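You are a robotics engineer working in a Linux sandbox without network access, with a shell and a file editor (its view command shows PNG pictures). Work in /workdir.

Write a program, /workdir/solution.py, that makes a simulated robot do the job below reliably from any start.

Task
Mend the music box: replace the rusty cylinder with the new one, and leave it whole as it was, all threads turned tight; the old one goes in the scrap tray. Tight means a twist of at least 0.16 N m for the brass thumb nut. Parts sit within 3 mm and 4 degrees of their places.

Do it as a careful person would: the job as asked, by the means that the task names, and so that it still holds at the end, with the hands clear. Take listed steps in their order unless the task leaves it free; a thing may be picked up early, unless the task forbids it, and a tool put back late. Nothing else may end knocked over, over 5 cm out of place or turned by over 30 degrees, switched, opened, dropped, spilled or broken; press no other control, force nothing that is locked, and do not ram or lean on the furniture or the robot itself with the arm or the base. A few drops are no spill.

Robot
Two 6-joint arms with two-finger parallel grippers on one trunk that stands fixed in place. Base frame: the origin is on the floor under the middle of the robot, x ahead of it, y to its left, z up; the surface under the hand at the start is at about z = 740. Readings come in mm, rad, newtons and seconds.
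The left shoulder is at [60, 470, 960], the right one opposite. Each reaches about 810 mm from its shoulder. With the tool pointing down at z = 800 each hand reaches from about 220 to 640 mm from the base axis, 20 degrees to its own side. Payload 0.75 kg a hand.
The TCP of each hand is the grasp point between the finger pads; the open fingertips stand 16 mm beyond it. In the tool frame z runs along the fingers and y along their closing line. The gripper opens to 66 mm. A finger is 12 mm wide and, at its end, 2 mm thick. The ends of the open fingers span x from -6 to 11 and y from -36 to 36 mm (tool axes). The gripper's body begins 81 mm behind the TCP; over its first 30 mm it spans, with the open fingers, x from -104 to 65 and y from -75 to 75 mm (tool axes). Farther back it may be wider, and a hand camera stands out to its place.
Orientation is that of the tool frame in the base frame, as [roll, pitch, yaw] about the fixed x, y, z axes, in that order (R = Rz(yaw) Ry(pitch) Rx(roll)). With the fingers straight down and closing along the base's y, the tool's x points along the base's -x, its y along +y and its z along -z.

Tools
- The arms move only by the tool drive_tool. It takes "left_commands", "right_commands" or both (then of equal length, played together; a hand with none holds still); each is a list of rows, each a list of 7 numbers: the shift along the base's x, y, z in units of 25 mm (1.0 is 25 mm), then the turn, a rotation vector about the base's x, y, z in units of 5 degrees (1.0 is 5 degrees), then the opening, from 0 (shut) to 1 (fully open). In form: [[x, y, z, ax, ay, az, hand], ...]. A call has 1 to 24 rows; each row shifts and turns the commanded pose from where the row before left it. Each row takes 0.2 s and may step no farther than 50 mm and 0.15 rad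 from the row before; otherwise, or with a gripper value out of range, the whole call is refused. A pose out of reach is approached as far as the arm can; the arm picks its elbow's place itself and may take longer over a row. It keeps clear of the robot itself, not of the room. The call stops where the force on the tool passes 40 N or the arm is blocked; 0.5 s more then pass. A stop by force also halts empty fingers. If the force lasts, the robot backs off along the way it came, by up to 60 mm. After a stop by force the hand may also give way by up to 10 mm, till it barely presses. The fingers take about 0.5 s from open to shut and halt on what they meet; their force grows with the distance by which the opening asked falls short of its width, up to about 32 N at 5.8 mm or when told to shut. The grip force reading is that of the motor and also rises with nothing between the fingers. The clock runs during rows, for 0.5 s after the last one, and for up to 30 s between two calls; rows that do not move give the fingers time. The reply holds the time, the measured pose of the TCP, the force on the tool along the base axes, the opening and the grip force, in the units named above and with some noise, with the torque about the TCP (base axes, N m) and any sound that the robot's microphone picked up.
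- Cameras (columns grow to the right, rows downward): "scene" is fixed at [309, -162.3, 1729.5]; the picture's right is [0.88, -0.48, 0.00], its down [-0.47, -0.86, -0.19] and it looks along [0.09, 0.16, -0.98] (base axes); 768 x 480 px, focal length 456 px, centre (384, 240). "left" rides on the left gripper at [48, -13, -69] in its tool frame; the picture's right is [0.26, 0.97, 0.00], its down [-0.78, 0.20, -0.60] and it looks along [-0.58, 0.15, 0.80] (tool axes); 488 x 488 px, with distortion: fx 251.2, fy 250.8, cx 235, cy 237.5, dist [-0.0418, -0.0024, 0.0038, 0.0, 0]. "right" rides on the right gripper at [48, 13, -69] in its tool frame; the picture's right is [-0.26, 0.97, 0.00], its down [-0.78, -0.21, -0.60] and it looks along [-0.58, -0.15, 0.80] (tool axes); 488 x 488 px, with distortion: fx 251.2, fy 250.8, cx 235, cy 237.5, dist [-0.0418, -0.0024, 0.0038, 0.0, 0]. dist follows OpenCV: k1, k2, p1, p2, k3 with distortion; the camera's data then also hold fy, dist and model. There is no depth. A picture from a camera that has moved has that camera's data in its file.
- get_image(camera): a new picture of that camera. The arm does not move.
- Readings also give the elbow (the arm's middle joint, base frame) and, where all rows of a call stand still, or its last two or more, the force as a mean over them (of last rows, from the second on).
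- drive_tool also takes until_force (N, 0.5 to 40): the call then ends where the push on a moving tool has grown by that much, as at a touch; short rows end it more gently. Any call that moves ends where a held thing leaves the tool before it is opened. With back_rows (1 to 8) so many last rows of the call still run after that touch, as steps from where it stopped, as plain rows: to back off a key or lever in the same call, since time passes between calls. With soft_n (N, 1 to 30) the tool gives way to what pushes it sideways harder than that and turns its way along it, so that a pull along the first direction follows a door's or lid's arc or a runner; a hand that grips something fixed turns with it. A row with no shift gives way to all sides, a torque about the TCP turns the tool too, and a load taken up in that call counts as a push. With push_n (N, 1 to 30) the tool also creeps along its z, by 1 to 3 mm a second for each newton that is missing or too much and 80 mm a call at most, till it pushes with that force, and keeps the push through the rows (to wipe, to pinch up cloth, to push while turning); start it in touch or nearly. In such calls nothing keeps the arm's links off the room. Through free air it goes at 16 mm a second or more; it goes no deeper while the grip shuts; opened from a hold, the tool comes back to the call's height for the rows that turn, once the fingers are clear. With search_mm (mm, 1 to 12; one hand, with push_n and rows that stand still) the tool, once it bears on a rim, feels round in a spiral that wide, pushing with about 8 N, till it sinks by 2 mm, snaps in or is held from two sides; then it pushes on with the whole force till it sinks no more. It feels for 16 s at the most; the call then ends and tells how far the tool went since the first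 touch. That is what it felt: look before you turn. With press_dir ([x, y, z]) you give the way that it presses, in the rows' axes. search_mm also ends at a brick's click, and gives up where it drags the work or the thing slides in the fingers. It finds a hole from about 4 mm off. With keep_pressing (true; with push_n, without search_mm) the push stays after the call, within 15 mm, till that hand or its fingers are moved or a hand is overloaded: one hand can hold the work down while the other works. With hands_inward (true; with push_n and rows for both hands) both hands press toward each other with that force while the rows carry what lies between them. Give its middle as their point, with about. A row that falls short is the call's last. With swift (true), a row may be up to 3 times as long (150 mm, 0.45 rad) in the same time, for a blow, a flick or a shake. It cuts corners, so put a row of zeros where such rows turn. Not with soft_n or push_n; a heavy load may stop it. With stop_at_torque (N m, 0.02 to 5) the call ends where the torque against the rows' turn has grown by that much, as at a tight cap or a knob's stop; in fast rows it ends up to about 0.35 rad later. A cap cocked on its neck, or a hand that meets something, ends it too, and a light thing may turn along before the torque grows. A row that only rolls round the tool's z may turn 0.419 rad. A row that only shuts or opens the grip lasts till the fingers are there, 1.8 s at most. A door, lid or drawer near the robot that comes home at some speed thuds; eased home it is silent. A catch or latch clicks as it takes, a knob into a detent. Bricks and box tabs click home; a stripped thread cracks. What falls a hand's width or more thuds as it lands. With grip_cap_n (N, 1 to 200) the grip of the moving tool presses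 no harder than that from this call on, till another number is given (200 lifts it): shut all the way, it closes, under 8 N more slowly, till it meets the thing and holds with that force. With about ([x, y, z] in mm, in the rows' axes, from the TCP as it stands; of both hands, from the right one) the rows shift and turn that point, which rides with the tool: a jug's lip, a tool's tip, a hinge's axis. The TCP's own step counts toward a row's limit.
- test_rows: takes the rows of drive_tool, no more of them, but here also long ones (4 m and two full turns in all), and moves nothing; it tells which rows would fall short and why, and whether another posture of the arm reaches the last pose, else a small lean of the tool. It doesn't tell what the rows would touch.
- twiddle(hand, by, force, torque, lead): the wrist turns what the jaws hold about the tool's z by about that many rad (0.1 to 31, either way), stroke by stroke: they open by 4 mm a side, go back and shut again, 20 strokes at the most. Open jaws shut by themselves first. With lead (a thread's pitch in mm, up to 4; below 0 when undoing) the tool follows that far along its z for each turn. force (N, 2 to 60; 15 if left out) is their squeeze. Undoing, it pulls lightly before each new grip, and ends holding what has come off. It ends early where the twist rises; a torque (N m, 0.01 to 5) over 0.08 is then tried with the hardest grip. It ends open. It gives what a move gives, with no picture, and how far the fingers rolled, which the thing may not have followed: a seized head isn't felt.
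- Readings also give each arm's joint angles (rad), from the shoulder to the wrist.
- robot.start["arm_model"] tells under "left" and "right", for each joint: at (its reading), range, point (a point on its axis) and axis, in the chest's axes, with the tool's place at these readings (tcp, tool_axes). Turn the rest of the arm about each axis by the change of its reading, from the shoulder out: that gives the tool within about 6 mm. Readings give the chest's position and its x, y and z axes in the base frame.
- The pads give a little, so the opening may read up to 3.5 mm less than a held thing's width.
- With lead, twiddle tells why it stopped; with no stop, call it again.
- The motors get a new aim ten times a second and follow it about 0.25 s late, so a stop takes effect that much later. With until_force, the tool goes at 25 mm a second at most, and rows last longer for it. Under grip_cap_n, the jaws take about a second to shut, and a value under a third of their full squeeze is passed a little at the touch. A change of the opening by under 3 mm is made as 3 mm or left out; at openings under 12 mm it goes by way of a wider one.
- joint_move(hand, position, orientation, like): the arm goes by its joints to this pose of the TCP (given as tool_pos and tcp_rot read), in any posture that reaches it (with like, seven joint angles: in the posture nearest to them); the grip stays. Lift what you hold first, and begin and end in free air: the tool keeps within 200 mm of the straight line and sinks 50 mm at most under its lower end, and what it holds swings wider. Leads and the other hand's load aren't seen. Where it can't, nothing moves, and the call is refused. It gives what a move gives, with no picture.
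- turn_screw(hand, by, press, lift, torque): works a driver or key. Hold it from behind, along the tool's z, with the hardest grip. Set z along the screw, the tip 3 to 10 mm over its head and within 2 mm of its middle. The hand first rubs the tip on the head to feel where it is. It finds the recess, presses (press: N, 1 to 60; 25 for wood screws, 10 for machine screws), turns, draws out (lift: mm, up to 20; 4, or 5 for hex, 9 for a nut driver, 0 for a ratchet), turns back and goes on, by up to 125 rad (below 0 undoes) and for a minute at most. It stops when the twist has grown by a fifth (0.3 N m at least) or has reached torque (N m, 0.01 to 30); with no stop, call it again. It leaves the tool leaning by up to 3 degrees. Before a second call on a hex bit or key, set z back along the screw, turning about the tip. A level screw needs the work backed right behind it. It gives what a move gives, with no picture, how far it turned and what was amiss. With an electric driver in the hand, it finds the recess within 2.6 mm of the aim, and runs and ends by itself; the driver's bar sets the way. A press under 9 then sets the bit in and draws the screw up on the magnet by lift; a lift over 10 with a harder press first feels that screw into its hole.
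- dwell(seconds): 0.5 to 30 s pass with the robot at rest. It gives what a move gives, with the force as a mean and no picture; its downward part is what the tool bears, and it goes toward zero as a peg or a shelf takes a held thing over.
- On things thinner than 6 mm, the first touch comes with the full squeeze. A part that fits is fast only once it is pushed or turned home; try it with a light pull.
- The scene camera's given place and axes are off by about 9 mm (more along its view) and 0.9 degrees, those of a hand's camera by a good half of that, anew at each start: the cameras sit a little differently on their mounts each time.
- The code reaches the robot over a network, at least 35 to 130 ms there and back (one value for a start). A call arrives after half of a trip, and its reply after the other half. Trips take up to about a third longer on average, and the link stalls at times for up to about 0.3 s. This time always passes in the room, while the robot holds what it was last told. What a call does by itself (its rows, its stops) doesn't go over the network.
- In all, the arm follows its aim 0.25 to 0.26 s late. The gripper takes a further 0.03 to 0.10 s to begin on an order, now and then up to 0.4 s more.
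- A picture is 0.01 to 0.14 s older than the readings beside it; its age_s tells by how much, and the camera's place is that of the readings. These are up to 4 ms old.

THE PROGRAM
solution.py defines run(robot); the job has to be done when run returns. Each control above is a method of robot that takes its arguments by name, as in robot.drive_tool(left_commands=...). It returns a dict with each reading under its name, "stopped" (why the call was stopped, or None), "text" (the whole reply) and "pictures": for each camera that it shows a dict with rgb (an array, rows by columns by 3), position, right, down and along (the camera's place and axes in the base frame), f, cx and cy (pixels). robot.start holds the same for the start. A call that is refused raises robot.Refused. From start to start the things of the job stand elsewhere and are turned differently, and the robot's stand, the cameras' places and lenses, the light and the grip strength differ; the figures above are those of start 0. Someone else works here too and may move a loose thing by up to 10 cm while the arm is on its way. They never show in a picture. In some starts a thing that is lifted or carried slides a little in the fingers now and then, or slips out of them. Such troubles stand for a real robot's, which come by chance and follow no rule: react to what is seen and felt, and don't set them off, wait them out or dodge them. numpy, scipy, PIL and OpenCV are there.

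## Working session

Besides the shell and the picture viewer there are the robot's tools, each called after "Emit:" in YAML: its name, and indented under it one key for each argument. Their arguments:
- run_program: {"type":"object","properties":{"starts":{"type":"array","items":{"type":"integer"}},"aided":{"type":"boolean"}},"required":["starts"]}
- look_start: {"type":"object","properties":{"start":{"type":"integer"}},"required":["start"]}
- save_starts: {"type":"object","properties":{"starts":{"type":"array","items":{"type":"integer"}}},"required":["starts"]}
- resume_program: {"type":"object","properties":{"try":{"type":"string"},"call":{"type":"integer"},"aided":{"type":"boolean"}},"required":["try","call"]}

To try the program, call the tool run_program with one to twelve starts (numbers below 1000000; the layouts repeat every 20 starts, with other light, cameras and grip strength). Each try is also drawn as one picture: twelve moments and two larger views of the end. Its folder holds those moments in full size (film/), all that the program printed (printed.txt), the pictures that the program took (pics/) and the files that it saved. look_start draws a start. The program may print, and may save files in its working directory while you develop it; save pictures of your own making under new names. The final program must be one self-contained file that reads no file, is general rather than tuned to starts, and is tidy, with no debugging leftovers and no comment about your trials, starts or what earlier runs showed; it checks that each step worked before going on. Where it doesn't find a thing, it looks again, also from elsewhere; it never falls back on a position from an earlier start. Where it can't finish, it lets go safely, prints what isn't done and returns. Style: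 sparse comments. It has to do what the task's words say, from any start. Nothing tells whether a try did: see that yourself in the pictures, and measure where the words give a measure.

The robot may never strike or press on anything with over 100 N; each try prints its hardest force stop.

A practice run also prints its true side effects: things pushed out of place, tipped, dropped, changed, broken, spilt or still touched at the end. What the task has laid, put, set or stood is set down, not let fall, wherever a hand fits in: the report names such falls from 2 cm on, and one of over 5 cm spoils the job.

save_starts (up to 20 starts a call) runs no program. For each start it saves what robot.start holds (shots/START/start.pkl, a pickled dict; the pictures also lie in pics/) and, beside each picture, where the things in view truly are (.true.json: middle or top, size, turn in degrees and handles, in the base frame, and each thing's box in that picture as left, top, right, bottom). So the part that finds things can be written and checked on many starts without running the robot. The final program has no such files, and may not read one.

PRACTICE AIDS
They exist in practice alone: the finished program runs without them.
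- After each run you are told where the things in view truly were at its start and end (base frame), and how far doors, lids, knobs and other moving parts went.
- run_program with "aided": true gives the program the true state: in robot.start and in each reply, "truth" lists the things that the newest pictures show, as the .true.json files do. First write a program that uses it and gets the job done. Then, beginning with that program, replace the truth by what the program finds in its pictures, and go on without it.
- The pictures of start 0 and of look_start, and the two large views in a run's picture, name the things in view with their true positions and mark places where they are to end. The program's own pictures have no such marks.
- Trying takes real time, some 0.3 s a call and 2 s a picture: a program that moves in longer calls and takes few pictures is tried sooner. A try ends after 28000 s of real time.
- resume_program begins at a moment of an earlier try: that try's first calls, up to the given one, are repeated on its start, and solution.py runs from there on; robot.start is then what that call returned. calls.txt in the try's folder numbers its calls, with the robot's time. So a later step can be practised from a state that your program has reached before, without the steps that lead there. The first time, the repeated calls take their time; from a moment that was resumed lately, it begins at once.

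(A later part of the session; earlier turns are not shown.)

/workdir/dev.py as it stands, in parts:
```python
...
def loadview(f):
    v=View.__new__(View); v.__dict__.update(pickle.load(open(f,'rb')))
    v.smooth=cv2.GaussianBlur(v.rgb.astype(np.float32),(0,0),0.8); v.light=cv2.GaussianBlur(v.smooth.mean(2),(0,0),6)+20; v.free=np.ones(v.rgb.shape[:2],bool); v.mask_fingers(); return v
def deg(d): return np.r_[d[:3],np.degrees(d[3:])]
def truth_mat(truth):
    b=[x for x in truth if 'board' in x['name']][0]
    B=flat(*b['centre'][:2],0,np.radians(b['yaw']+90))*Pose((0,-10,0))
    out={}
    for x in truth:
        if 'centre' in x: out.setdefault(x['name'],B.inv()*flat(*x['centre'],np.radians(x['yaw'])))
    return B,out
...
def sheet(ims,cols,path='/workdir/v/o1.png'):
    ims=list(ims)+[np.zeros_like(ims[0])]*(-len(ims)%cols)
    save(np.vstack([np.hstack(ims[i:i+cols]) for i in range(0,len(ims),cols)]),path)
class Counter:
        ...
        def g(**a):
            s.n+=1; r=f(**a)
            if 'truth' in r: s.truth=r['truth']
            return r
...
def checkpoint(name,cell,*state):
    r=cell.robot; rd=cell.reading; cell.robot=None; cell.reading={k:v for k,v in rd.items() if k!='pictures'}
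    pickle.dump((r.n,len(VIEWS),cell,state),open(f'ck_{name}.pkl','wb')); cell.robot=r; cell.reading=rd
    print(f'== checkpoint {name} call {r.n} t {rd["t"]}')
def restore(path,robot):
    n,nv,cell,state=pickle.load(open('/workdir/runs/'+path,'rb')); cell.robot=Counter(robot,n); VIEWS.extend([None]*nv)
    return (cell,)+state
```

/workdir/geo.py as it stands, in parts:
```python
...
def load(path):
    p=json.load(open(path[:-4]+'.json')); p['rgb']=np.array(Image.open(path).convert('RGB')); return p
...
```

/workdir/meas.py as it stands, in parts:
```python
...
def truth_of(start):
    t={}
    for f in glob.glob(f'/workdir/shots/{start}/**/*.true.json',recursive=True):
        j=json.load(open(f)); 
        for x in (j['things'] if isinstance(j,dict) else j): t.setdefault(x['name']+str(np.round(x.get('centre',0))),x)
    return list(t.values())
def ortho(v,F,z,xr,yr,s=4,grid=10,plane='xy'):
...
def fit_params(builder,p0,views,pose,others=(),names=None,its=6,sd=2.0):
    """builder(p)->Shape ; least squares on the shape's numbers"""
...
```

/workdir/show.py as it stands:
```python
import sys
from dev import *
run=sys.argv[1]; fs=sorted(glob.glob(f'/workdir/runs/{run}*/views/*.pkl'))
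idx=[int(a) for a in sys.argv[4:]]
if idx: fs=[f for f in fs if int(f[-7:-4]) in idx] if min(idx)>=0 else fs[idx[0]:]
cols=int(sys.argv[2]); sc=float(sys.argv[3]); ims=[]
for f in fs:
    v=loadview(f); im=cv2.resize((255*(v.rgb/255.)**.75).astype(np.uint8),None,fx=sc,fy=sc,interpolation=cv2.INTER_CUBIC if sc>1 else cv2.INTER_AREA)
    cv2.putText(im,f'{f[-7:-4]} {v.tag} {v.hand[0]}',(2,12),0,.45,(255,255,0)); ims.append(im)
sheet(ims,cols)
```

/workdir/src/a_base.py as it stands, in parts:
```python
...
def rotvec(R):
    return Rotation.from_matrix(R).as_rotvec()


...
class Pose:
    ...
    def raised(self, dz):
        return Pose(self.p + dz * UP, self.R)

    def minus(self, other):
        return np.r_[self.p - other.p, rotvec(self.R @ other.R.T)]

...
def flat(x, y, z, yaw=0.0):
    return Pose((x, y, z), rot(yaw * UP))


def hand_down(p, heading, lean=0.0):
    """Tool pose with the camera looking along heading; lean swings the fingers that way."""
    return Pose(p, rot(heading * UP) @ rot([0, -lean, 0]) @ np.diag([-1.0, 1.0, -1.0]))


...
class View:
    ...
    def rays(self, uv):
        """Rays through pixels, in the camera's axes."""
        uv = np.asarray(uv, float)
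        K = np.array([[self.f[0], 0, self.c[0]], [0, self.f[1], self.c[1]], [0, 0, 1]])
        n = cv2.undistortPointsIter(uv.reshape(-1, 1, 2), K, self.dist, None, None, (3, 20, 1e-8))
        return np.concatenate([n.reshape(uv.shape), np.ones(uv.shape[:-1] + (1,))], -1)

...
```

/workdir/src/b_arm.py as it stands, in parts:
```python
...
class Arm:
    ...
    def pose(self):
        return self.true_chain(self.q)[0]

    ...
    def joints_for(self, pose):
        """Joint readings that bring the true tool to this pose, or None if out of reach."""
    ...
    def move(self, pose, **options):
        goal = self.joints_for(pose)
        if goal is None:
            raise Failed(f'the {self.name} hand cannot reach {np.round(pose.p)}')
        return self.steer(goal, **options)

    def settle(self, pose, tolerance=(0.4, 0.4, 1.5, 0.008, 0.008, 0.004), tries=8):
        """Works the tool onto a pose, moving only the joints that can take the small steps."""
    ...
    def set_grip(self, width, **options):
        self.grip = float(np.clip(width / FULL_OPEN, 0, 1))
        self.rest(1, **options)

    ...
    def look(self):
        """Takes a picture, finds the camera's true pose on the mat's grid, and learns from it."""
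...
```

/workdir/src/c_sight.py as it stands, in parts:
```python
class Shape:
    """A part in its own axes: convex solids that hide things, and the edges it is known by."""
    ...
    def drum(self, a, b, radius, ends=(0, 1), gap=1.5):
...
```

View /workdir/v/o1.png

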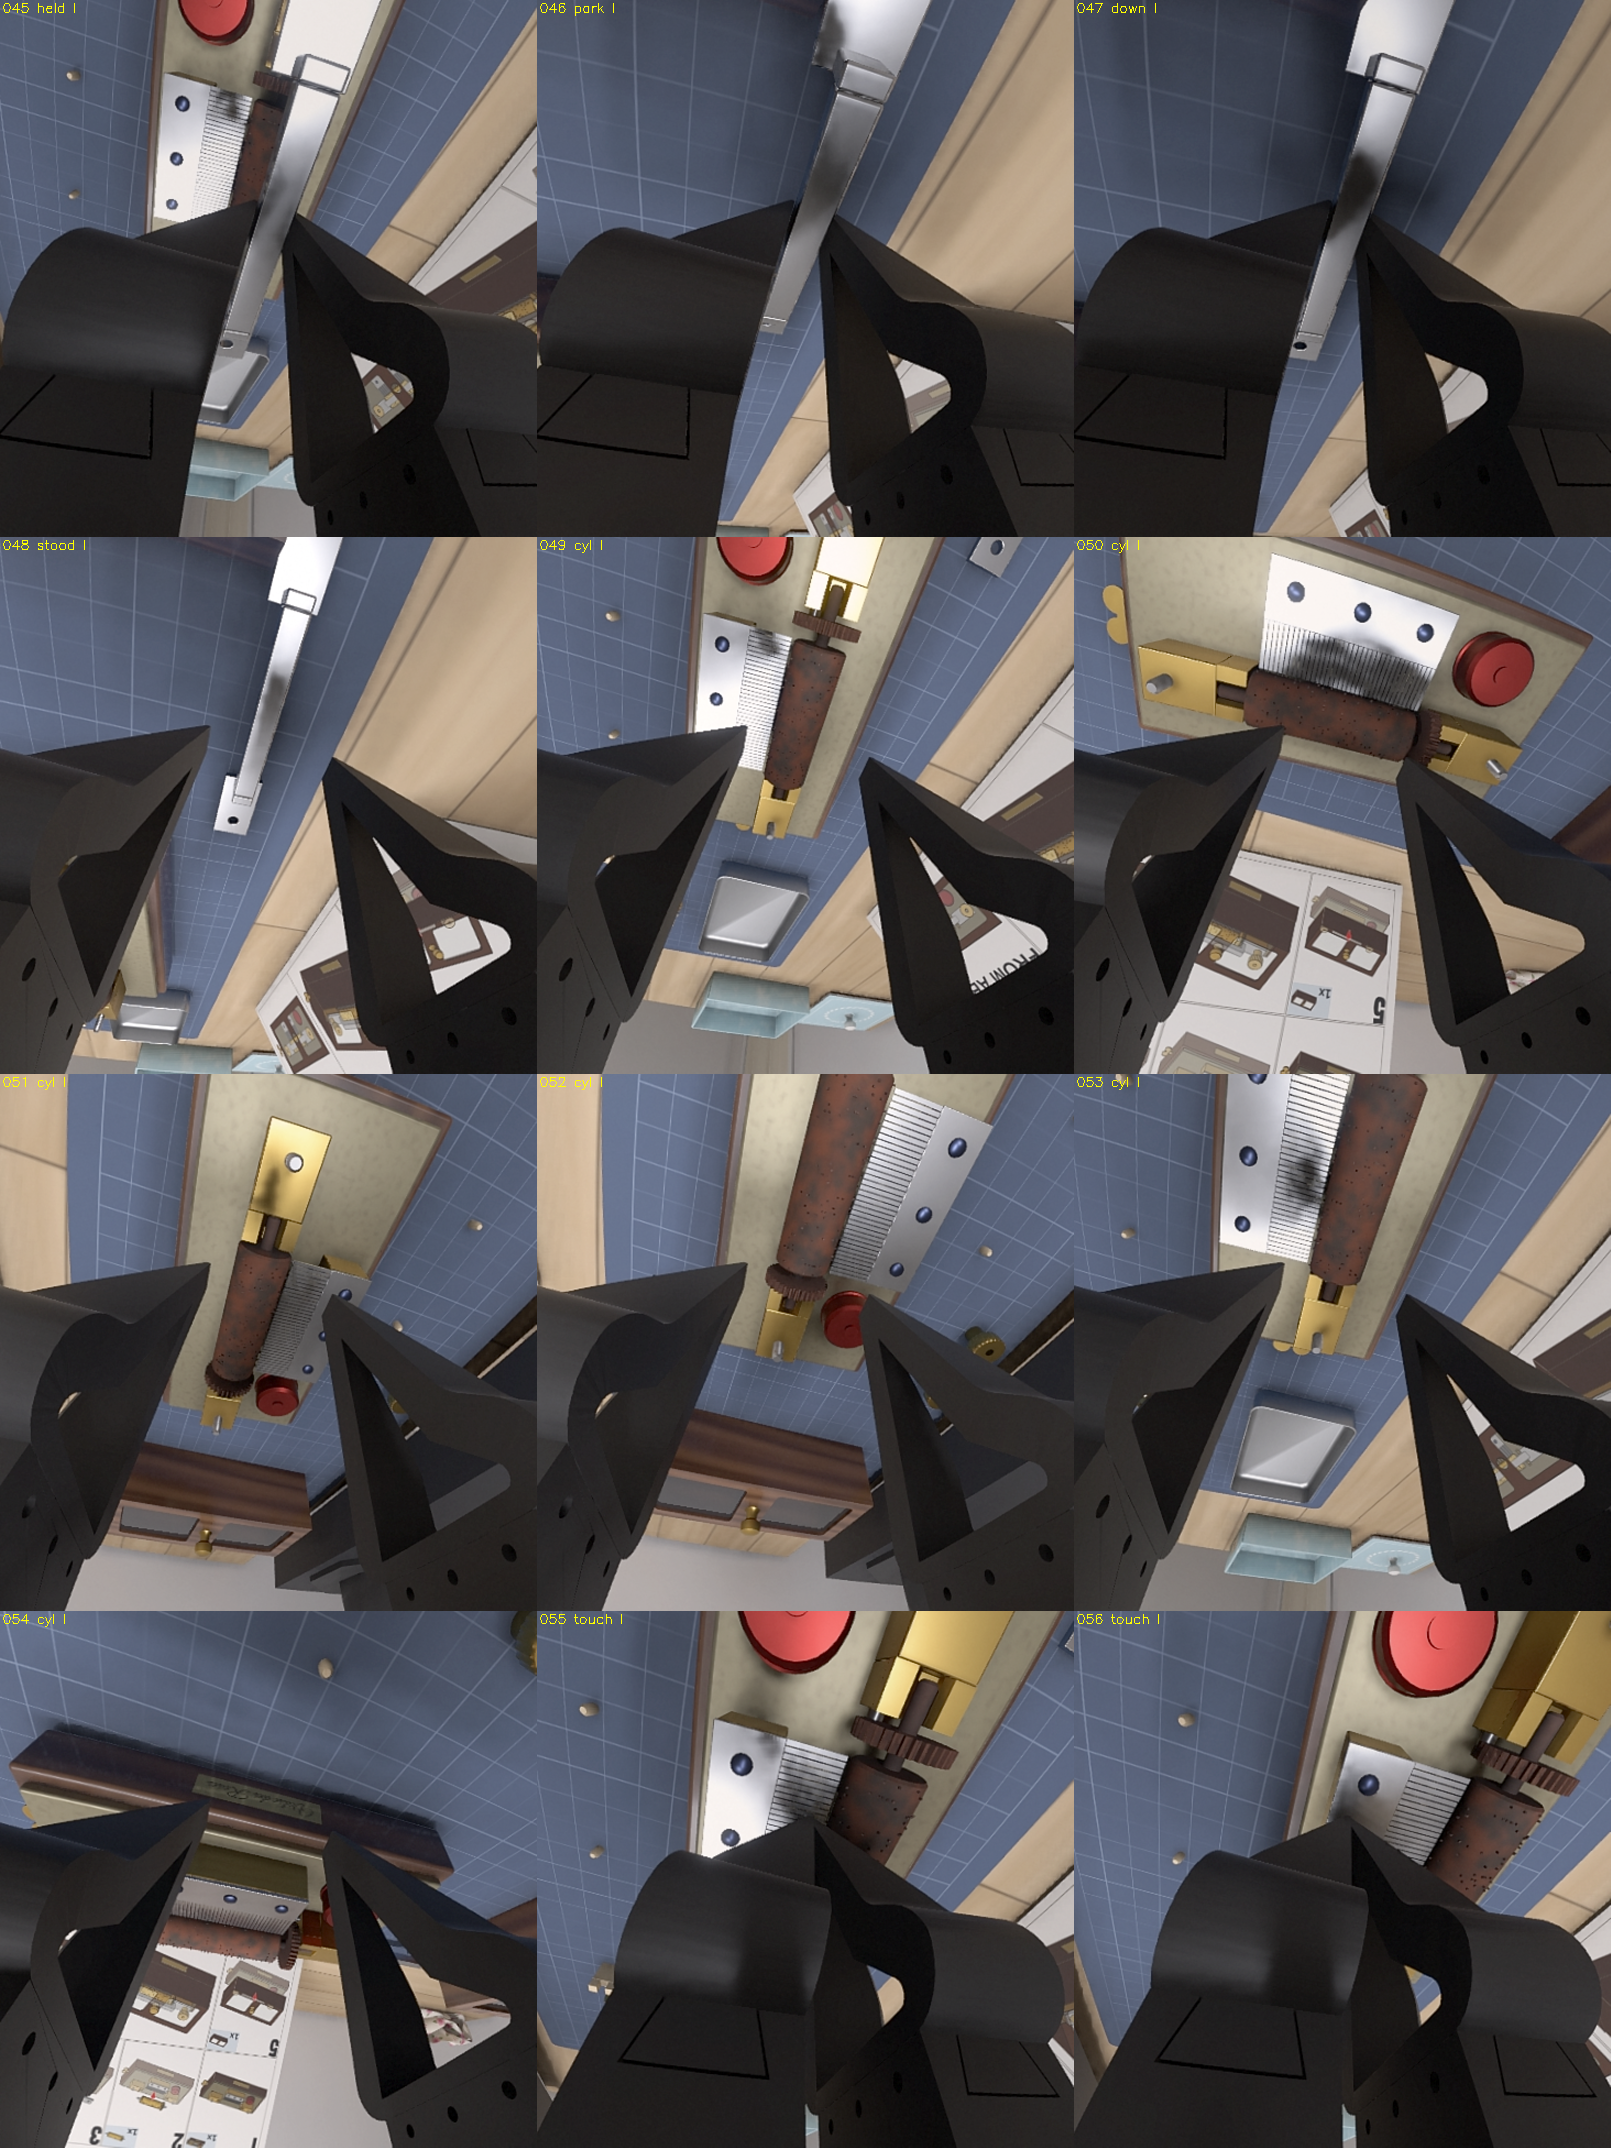

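```bash
cd /workdir; cat > t1.py <<'E'
from meas import *
V={i:loadview('runs/009_start5/views/%03d.pkl'%i) for i in range(44,57)}
vs=[V[i] for i in range(49,57)]
C=flat(37.2,54.1,746,-1.4903)
C=Fit(vs,CASE,C,(2,2,0,0,0,.02)).pose; print(C.p,C.yaw)
F=flat(*C.p[:2],0,C.yaw)
ims=[ortho(V[i],F,818,(x-30,x+30),(-12,36),9,5) for i,x in ((49,-65),(55,-65),(56,-65),(50,-65),(50,65),(51,65))]
sheet(ims,3)
def stud(p):
    s=Shape()
    for k in (-1,1): s.drum((k*p[0],p[1],72),(k*p[0],p[1],p[2]),p[3],(0,1),.7)
    return s
print(fit_params(stud,[82,12,84,3],vs,C,[(CASE,C)],names='x y top r'))
def cyl(p):
    return Shape().drum((p[0],p[8],p[5]),(p[1],p[8],p[5]),p[2]).drum((p[3],p[8],p[5]),(p[4],p[8],p[5]),p[6]).drum((p[9],p[8],p[5]),(p[10],p[8],p[5]),p[7],gap=.7)
fit_params(cyl,[-33.4,43.6,13,-45,-40,68.5,15.5,3,12,-59,59],vs,C,[(CASE,C)],names='x0 x1 r g0 g1 z gr ar y a0 a1')
G=flat(130,250,746,-np.pi/2)
H=V[45].tool.inv()*V[44].tool*V[44].tool.inv()*C*BRIDGE_SEAT
H=V[44].tool.inv()*C*BRIDGE_SEAT
for i in (45,46,47):
    v=V[i]; f=Fit([v],BRIDGE,v.tool*H,(5,1,5,.03,.3,.02),axes=v.tool.R); g=v.tool.inv()*f.pose; print(i,g.p,np.degrees(rotvec(g.R@H.R.T)),f.share)
E
python3 t1.py
```

```text
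[ 37.16  53.96 746.  ] -1.4891469915571152
share 0.44465266830575934
x=82.50(0.05) y=11.84(0.05) top=84.46(0.14) r=2.43(0.03)
[82.5  11.84 84.46  2.43]
share 0.5419595358847249
x0=-32.28(0.04) x1=43.74(0.09) r=13.58(0.03) g0=-44.09(0.03) g1=-39.05(0.04) z=68.47(0.06) gr=15.66(0.05) ar=3.59(0.06) y=11.41(0.03) a0=-59.09(0.11) a1=59.33(0.21)
45 [-0.98  0.08 30.13] [ 0.86 -0.21 -0.15] 0.5677143666333523
46 [ 2.81  0.68 31.17] [ 0.75 12.93 -1.28] 0.5022779916042347
47 [-0.96  0.16 29.33] [ 0.92 -0.5  -0.29] 0.609090911303437
```

View /workdir/v/o1.png

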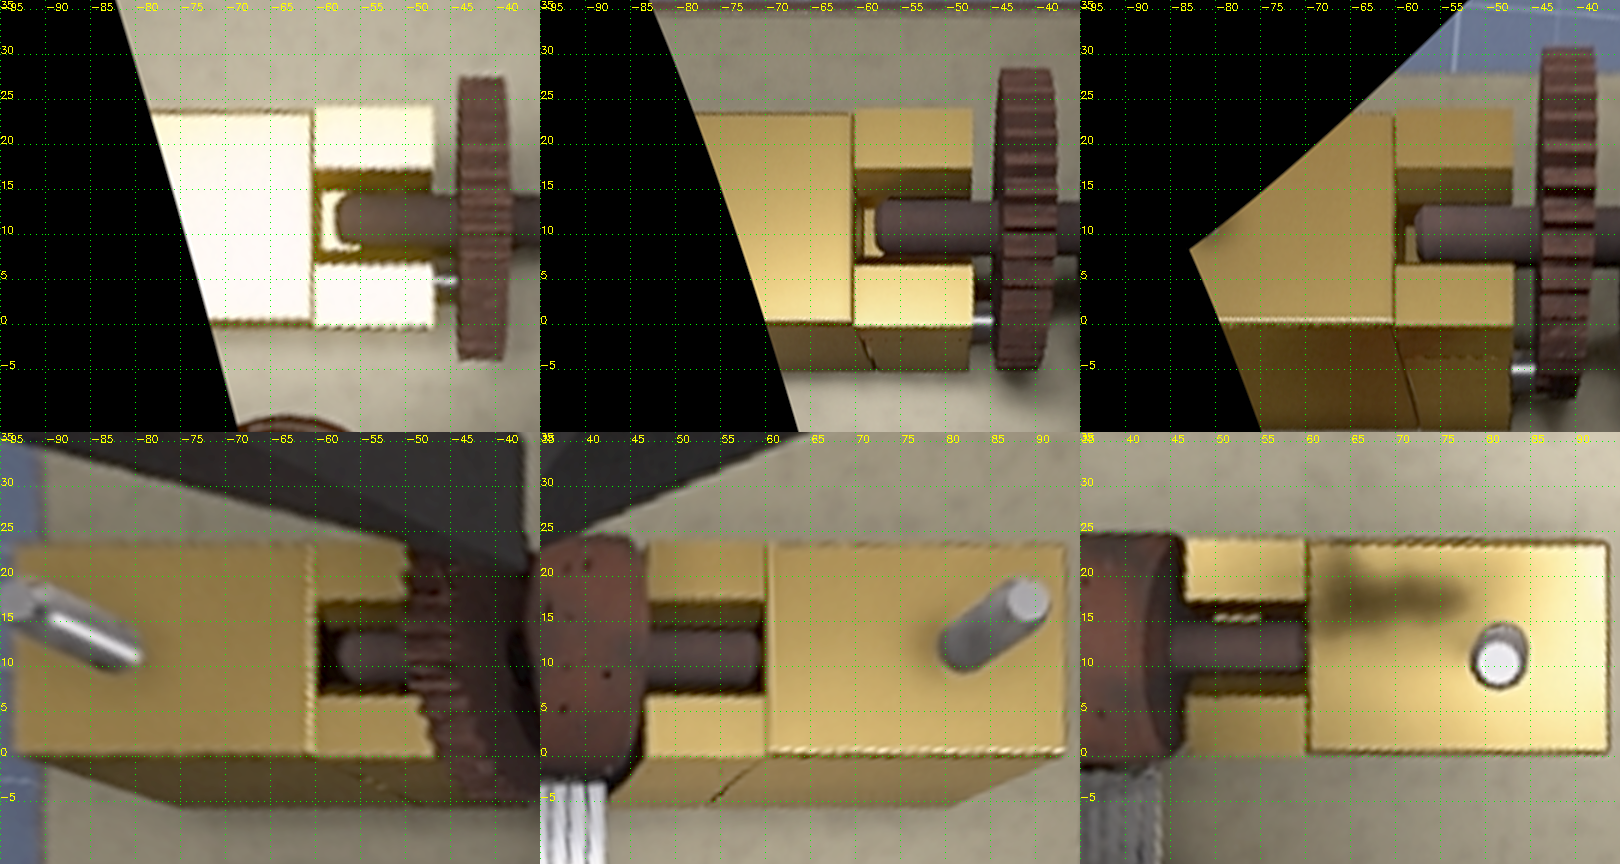

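```bash
cd /workdir
cat > t1.py <<'E'
from meas import *
st=pickle.load(open('shots/5/start.pkl','rb'))
m=st['arm_model']['left']; print(np.array(m['point']),np.array(m['range']),m['tcp'])
P=np.array(m['point']); print([np.linalg.norm(P[i+1]-P[i]) for i in range(6)],np.linalg.norm(P[5]-m['tcp']))
for s in range(20):
    T=truth_of(s)
    try: B,t=truth_mat(T)
    except Exception as e: print(s,'noboard'); continue
    f=lambda n:(np.round(t[n].p[:2]).astype(int).tolist()+[round(np.degrees(t[n].yaw))]) if n in t else None
    lf=[x for x in T if 'leaflet' in x['name']]
    print(s,'footL',np.round(B.inv()((60,470,0))[:2]),'cover',f('glazed cover'),'new',f('new cylinder'),[x['tilt'] for x in T if x['name']=='new cylinder'],'tray',f('scrap tray'),'leaf',f('music box leaflet'))
E
python3 t1.py
```

```text
[[ 60.  470.  -48. ]
 [ 60.  470.    0. ]
 [ 60.  470.    0. ]
 [105.3 417.1 297.8]
 [234.1 266.4 324.8]
 [298.4 191.1 338.4]
 [297.2 192.1 233.6]] [[-3.05  3.05]
 [-1.82  1.22]
 [ 0.    0.  ]
 [ 0.03  3.11]
 [-3.05  3.05]
 [-1.83  2.2 ]
 [-3.05  3.05]] [296.1, 193.1, 138.6]
[np.float64(48.0), np.float64(0.0), np.float64(305.83547864824317), np.float64(200.0723119274629), np.float64(99.94768631639252), np.float64(104.81164057489032)] 199.82324689585042
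0 footL [-329.  454.] cover [28, 72, -99] new [-78, -230, -90] [0] tray [87, -251, -90] leaf None
1 footL [-361.  413.] cover [0, 20, -74] new [-57, -228, 149] [4] tray [85, -252, -90] leaf None
2 footL [-302.  441.] cover [88, 16, -86] new [-49, -228, 167] [4] tray [82, -252, -90] leaf [305, -61, -89]
3 footL [-340.  401.] cover [21, 34, -53] new [-79, -230, -90] [0] tray [86, -251, -90] leaf None
4 footL [-346.  304.] cover [36, 88, -46] new [-52, -207, 14] [4] tray [84, -253, -90] leaf None
5 footL [-280.  394.] cover [42, 51, -87] new [-42, -230, 131] [4] tray [87, -251, -90] leaf [339, -2, -88]
6 footL [-359.  520.] cover [31, 177, -44] new [-58, -241, -21] [4] tray [83, -253, -90] leaf None
7 footL [-359.  491.] cover [16, 163, -118] new [-58, -234, 135] [4] tray [85, -253, -90] leaf None
8 footL [-355.  465.] cover [23, 53, -49] new [-65, -212, 157] [4] tray [84, -252, -90] leaf None
9 footL [-332.  477.] cover [63, 40, -106] new [-53, -230, 46] [4] tray [86, -252, -90] leaf [320, 2, -86]
10 footL [-359.  451.] cover [-16, 157, -89] new [-51, -246, -17] [4] tray [85, -253, -90] leaf [346, 55, -78]
11 footL [-317.  488.] cover [42, 98, -107] new [-48, -224, -84] [4] tray [82, -253, -90] leaf None
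12 footL [-291.  365.] cover [9, 96, -69] new [-78, -231, -90] [0] tray [70, -199, 119] leaf [326, -53, -97]
13 footL [-397.  397.] cover [31, 191, -62] new [-79, -230, -90] [0] tray [86, -252, -90] leaf None
14 footL [-290.  423.] cover [57, 54, -69] new [-82, -230, -90] [0] tray [82, -252, -90] leaf [348, 65, -78]
15 footL [-347.  472.] cover [24, 111, -37] new [-46, -272, -104] [4] tray [85, -252, -90] leaf [316, -31, -96]
16 footL [-356.  438.] cover [72, 32, -105] new [-81, -230, -90] [0] tray [84, -252, -90] leaf [346, -91, -89]
17 footL [-328.  458.] cover [2, 40, -95] new [-53, -218, -158] [4] tray [86, -252, -90] leaf None
18 footL [-391.  500.] cover [30, 151, -132] new [-79, -230, -90] [0] tray [80, -211, -118] leaf None
19 footL [-342.  503.] cover [80, 183, -95] new [-80, -230, -90] [0] tray [84, -253, -90] leaf [342, 2, -100]
```

```bash
cd /workdir; cat > solution.py <<'E'
import sys; sys.path.insert(0,'/workdir')
from dev import *
def run(robot):
    cell,C=restore('009_start5/ck_bridgeoff.pkl',robot); a=cell.left; r=cell.right
    def see(tag,C,spread=(3,3,0,0,0,.03)):
        v=a.look(tag); f=Fit([v],CASE,C,spread); return v,f.pose
    def held(a,shape,guess,spread=(3,1,3,0,.1,.03)):
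        v=a.look('held'); P=v.tool*guess; f=Fit([v],shape,P,spread,axes=v.tool.R); g=v.tool.inv()*f.pose; print('held',g.p,np.degrees(rotvec(g.R@guess.R.T)),f.share,f.sd); return g
    grip=Pose((0,0,0),rot([-np.radians(30),0,0]))*hand_down((0,0,10.5),0)
    G=C*CYLINDER_SEAT*grip
    a.set_grip(38); a.move(G.raised(60)); v,C=see('o',C); G=C*CYLINDER_SEAT*grip
    a.move(G.raised(15)); v,C=see('o',C); G=C*CYLINDER_SEAT*grip; a.settle(G.raised(15))
    s=a.move(G,step=3,until_force=4); print(s,deg(a.pose.minus(G))); a.settle(G); a.look('pre'); a.set_grip(0); print(a.opening,deg(a.pose.minus(G)))
    H=held(a,CYLINDER,grip.inv())
    s=a.move(G.raised(20),step=4,until_force=8); print(s); a.move(G.raised(50)); H=held(a,CYLINDER,H)
    P=flat(-140,-70,761.5,0); tool=P*hand_down((0,0,10.5),0); print(a.joints_for(tool))
    a.move(Pose((*tool.p[:2],880),tool.R)); a.move(tool.raised(12)); a.look('park')
    s=a.move(tool.raised(-5),step=2,until_force=3); print(s,deg(a.pose.minus(tool))); a.look('down')
    a.set_grip(44); a.move(tool.raised(40),step=10); a.look('laid'); a.move(hand_down((-140,-70,880),-1.5)); a.look('laid')
    for hd,off,z,lean in ((0,0,880,0),(np.pi/2,0,870,0),(np.pi,-40,870,0),(0,-40,860,0)):
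        G=C*hand_down(rot(hd*UP)@[off,0,z-746]+[0,12,0],hd,lean)
        a.move(Pose((*G.p[:2],900),G.R)); a.move(G); a.look('empty'); a.move(Pose((*G.p[:2],900),G.R))
    a.move(hand_down((-60,250,950),0))
    checkpoint('empty',cell,C)
    for x,y,z,hd,lean in ((-60,-230,930,0,0),(-60,-230,860,0,0),(-60,-230,860,1.57,0),(-60,-230,860,-1.57,0),(-60,-230,860,2.5,0),(-140,-230,830,0,.3),(-42,-230,810,131/57.3,0),(40,-250,900,0,0),(80,-250,900,1.57,0),(80,-250,900,-1.57,0),(-100,-130,860,1,0)):
        try:
            G=hand_down((x,y,z),hd,lean); r.move(Pose((x,y,max(z,880)),G.R)); r.move(G); v=r.look('right'); print(deg(v.stat[2]))
        except Failed as e: print(e)
E
```

```text
(no output)
```

Emit:
resume_program:
  try: "009_start5"
  call: 280

```text
start 5: the program ran to its end; ended at 506 s after 91 calls; force stops 0; side effects: tune drum rusty is still touched; picture: runs/010_start5/film.png
truly, at the start (base frame, mm): walnut music box case middle [395.0, 128.0, 788.0], turned -85.0 degrees; new cylinder middle [319.0, -145.0, 760.0], turned 133.0 degrees; steel bridge middle [406.0, 139.0, 830.0], turned -85.0 degrees; glazed cover middle [394.0, 138.0, 832.0], turned -85.0 degrees; brass thumb nut middle [400.0, 221.0, 836.0], turned -85.0 degrees; brass thumb nut middle [413.0, 58.0, 836.0], turned -85.0 degrees; rusty cylinder middle [406.0, 139.0, 815.0], turned -85.0 degrees; scrap tray top [449.0, -162.0, 750.0], turned -88.0 degrees; scrap tray middle [449.0, -162.0, 759.0], turned -88.0 degrees; blue craft board middle [353.0, 96.0, 755.0], turned -88.0 degrees; music box leaflet middle [692.0, 96.0, 873.0], turned -86.0 degrees
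truly, at the end (base frame, mm): walnut music box case middle [390.0, 131.0, 788.0], turned -83.0 degrees; new cylinder middle [319.0, -145.0, 761.0], turned 133.0 degrees; steel bridge middle [473.0, 344.0, 758.0], turned -87.0 degrees; glazed cover middle [337.0, 457.0, 793.0], turned 2.0 degrees; brass thumb nut middle [219.0, 200.0, 759.0], turned 7.0 degrees; brass thumb nut middle [216.0, 262.0, 759.0], turned 115.0 degrees; rusty cylinder middle [224.0, 5.0, 781.0], turned 1.0 degrees; scrap tray top [450.0, -162.0, 750.0], turned -88.0 degrees; blue craft board middle [354.0, 96.0, 755.0], turned -88.0 degrees; scrap tray middle [450.0, -162.0, 759.0], turned -88.0 degrees; music box leaflet middle [692.0, 96.0, 873.0], turned -86.0 degrees
None [-0.62  1.12 -0.83  0.37  0.    0.18]
25.4 [ 0.47 -0.23  1.14  0.04 -0.03  0.36]
held [ 1.38 -0.35 11.15] [-0.    0.47  0.22] 0.45340321445623544 [0.06 0.03 0.15 0.   0.   0.  ]
None
held [ 1.34 -0.47 11.49] [ 0.   -0.22 -0.  ] 0.5284482364733197 [0.06 0.03 0.15 0.   0.   0.  ]
[ 1.26  0.73  1.45 -0.04  0.96  1.27]
stopped in row 2 (left hand): the force on the tool changed by as much as was asked; the commanded pose now lies on the row's line, as far along as the tool got [ 5.74 -3.75 24.26 -1.71 -0.61  0.38]
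== checkpoint empty call 333 t 437.1
[ 2.16 -1.59 -0.77 -0.18 -0.18  0.18]
[-0.82  0.   -0.57  0.07 -0.06  0.1 ]
[-0.36 -0.7  -0.85  0.83 -0.7   0.04]
[ 0.52  0.29 -0.34  0.02  0.08  0.03]
[ 0.05 -0.46 -0.01  0.1  -0.07  0.01]
[ 0.02  2.09  0.25 -0.32  0.28 -0.08]
[-0.04 -0.21 -0.13  0.04 -0.03  0.01]
[ 0.47 -0.51  0.46  0.03  0.09  0.01]
[-0.31 -0.15 -0.19 -0.12  0.04  0.09]
[ 0.02  0.17 -0.55 -0.08  0.    0.07]
[-0.73 -0.47 -0.5   0.08 -0.14  0.01]
```

```bash
cd /workdir; ls runs/010_start5/views | tr '\n' ' '; python3 show.py 010 4 0.8 57 58 59 60 61 62 63 64 65 66 67 68; cp v/o1.png v/o2.png;  python3 show.py 010 4 0.8 -11
```

```text
055.pkl 056.pkl 057.pkl 058.pkl 059.pkl 060.pkl 061.pkl 062.pkl 063.pkl 064.pkl 065.pkl 066.pkl 067.pkl 068.pkl 069.pkl 070.pkl 071.pkl 072.pkl 073.pkl 074.pkl 075.pkl 076.pkl 077.pkl 078.pkl 
```

View /workdir/v/o2.png

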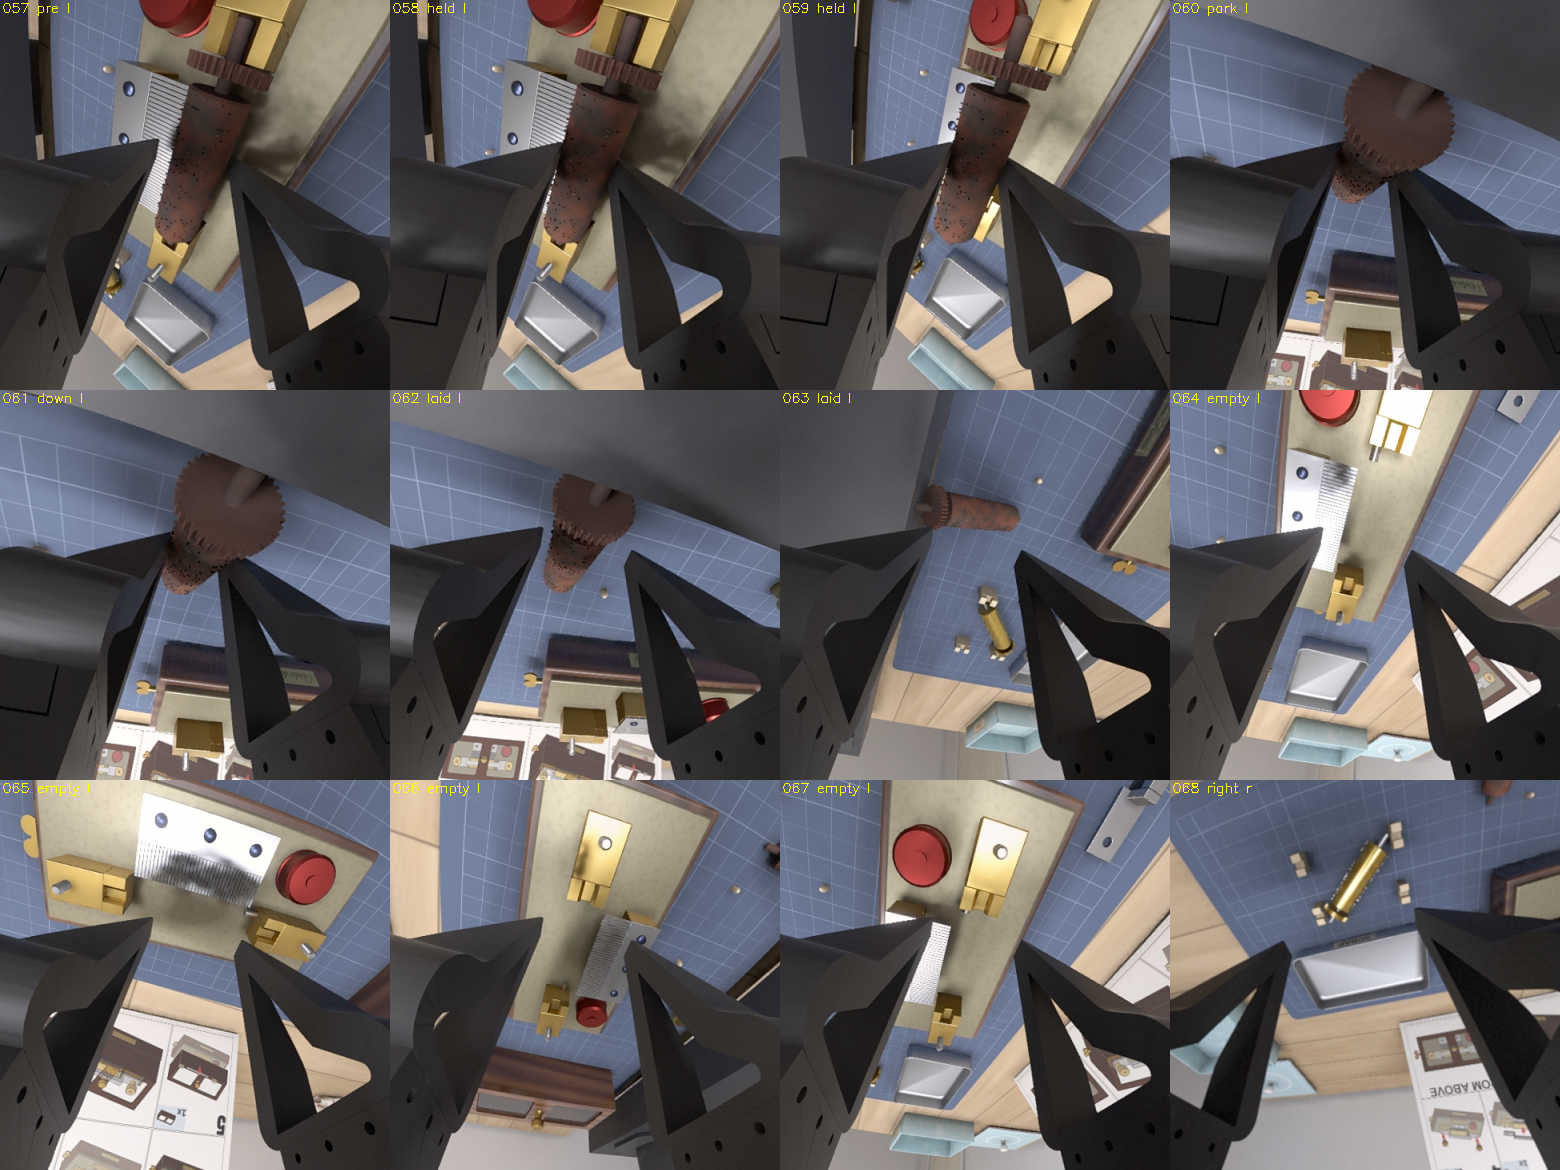

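View /workdir/v/o1.png

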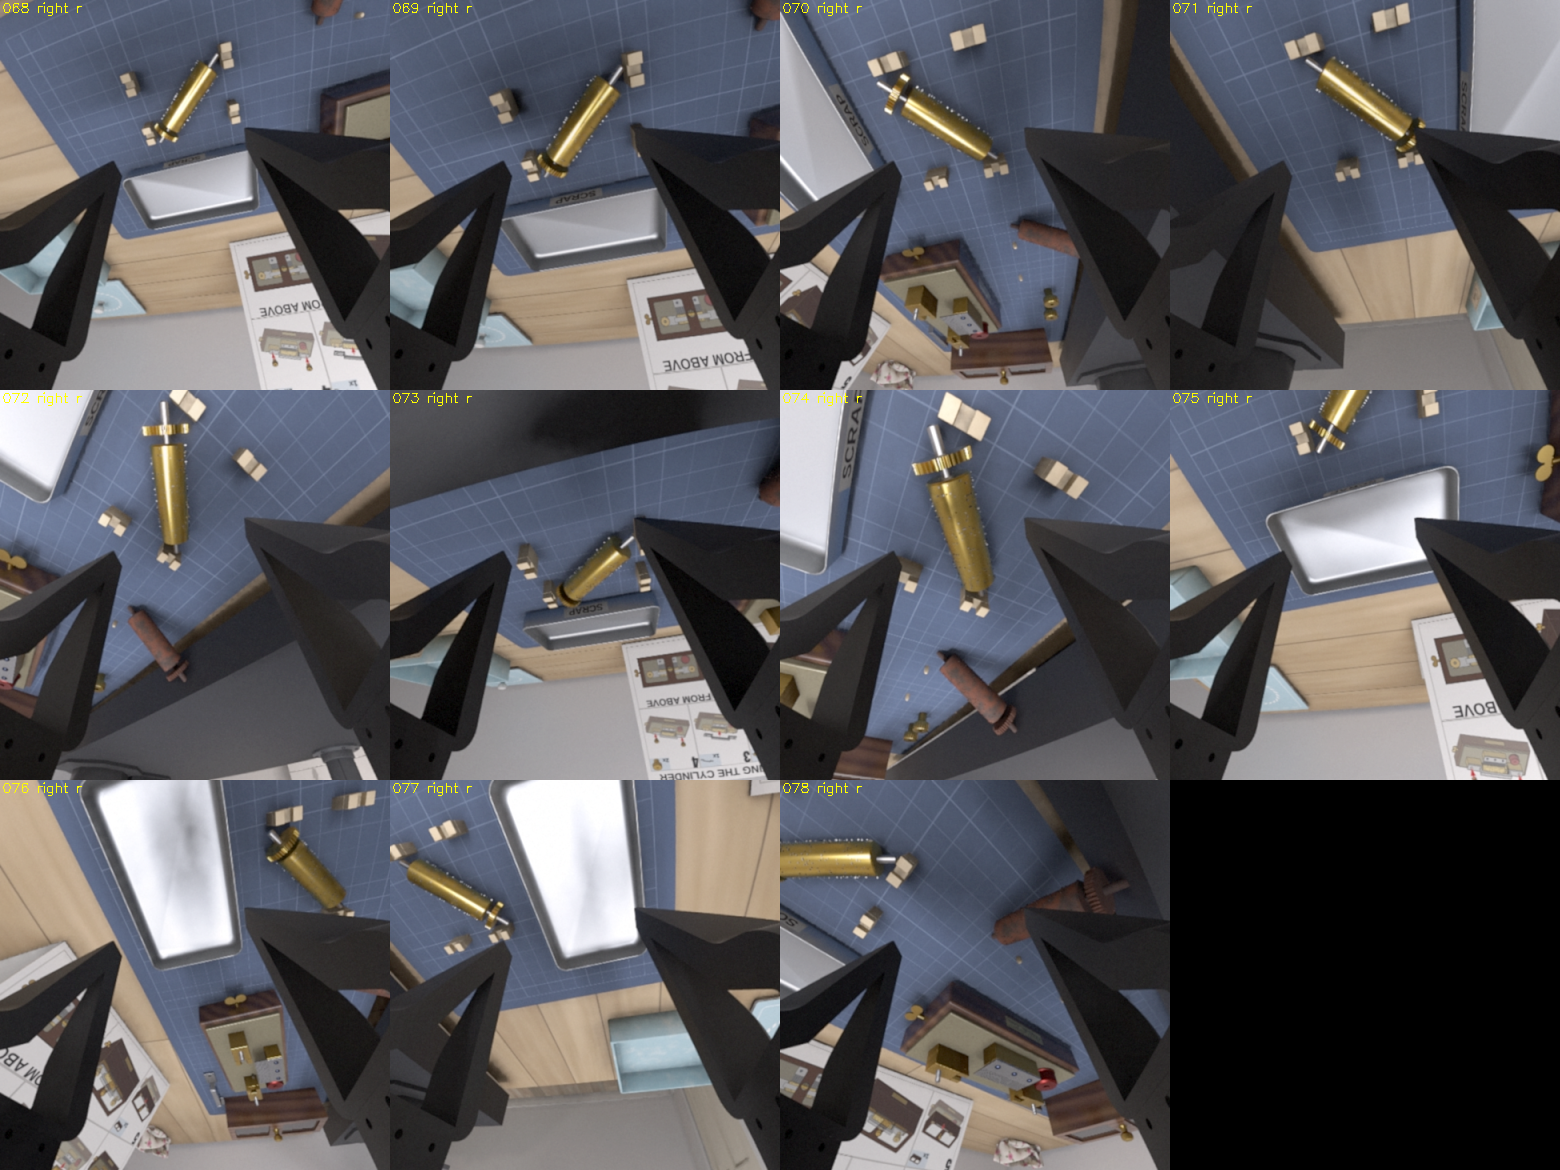

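```bash
cd /workdir; cat > t1.py <<'E'
from meas import *
V={i:loadview('runs/010_start5/views/%03d.pkl'%i) for i in range(55,79)}
B,T=truth_mat(truth_of(5))
# trunk edge: line along base y through (x,z)
rows=[]
for i,uv in ((60,(1400-1170,38)),(60,(1550-1170,96)),(62,(400-390,413-390)),(62,(770-390,537-390)),(73,(400-390,500-390)),(73,(770-390,423-390)),(63,(925-780,460-390)),(63,(900-780,600-390))):
    v=V[i]; d=B.R@(v.rays(np.array([uv])/0.8)[0]@v.pose.R.T); p=B(v.pose.p); print(i,p,d,[ (p+d*(z-p[2])/d[2])[:2] for z in (790,805,820)])
F=Pose()
ims=[ortho(V[i],F,771,(-130,30),(-310,-150),3.3) for i in (68,69,70,72,74,71)]
sheet(ims,3)
E
python3 t1.py
```

```text
60 [174.07  -6.63 871.09] [-0.09  0.15 -1.28] [array([168.49,   3.17]), array([169.52,   1.36]), array([170.55,  -0.45])]
60 [174.07  -6.63 871.09] [-0.11  0.99 -1.14] [array([166.16,  64.14]), array([167.62,  51.05]), array([169.09,  37.96])]
62 [168.9   -6.11 883.36] [ 0.15 -0.97 -1.35] [array([178.93, -73.19]), array([177.32, -62.41]), array([175.71, -51.63])]
62 [168.9   -6.11 883.36] [ 0.1   1.08 -0.94] [array([178.56, 101.35]), array([177.01,  84.08]), array([175.45,  66.81])]
73 [ 154.4  -131.93  887.8 ] [ 0.36 -0.97 -0.99] [array([ 189.54, -227.22]), array([ 184.15, -212.6 ]), array([ 178.76, -197.99])]
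73 [ 154.4  -131.93  887.8 ] [ 0.52  1.05 -1.23] [array([195.49, -48.32]), array([189.19, -61.14]), array([182.88, -73.97])]
63 [197.09  55.66 956.89] [-0.18 -0.17 -1.17] [array([171.67,  31.9 ]), array([173.95,  34.03]), array([176.24,  36.17])]
63 [197.09  55.66 956.89] [-0.08 -0.75 -0.75] [array([ 178.92, -111.04]), array([180.55, -96.06]), array([182.18, -81.07])]
```

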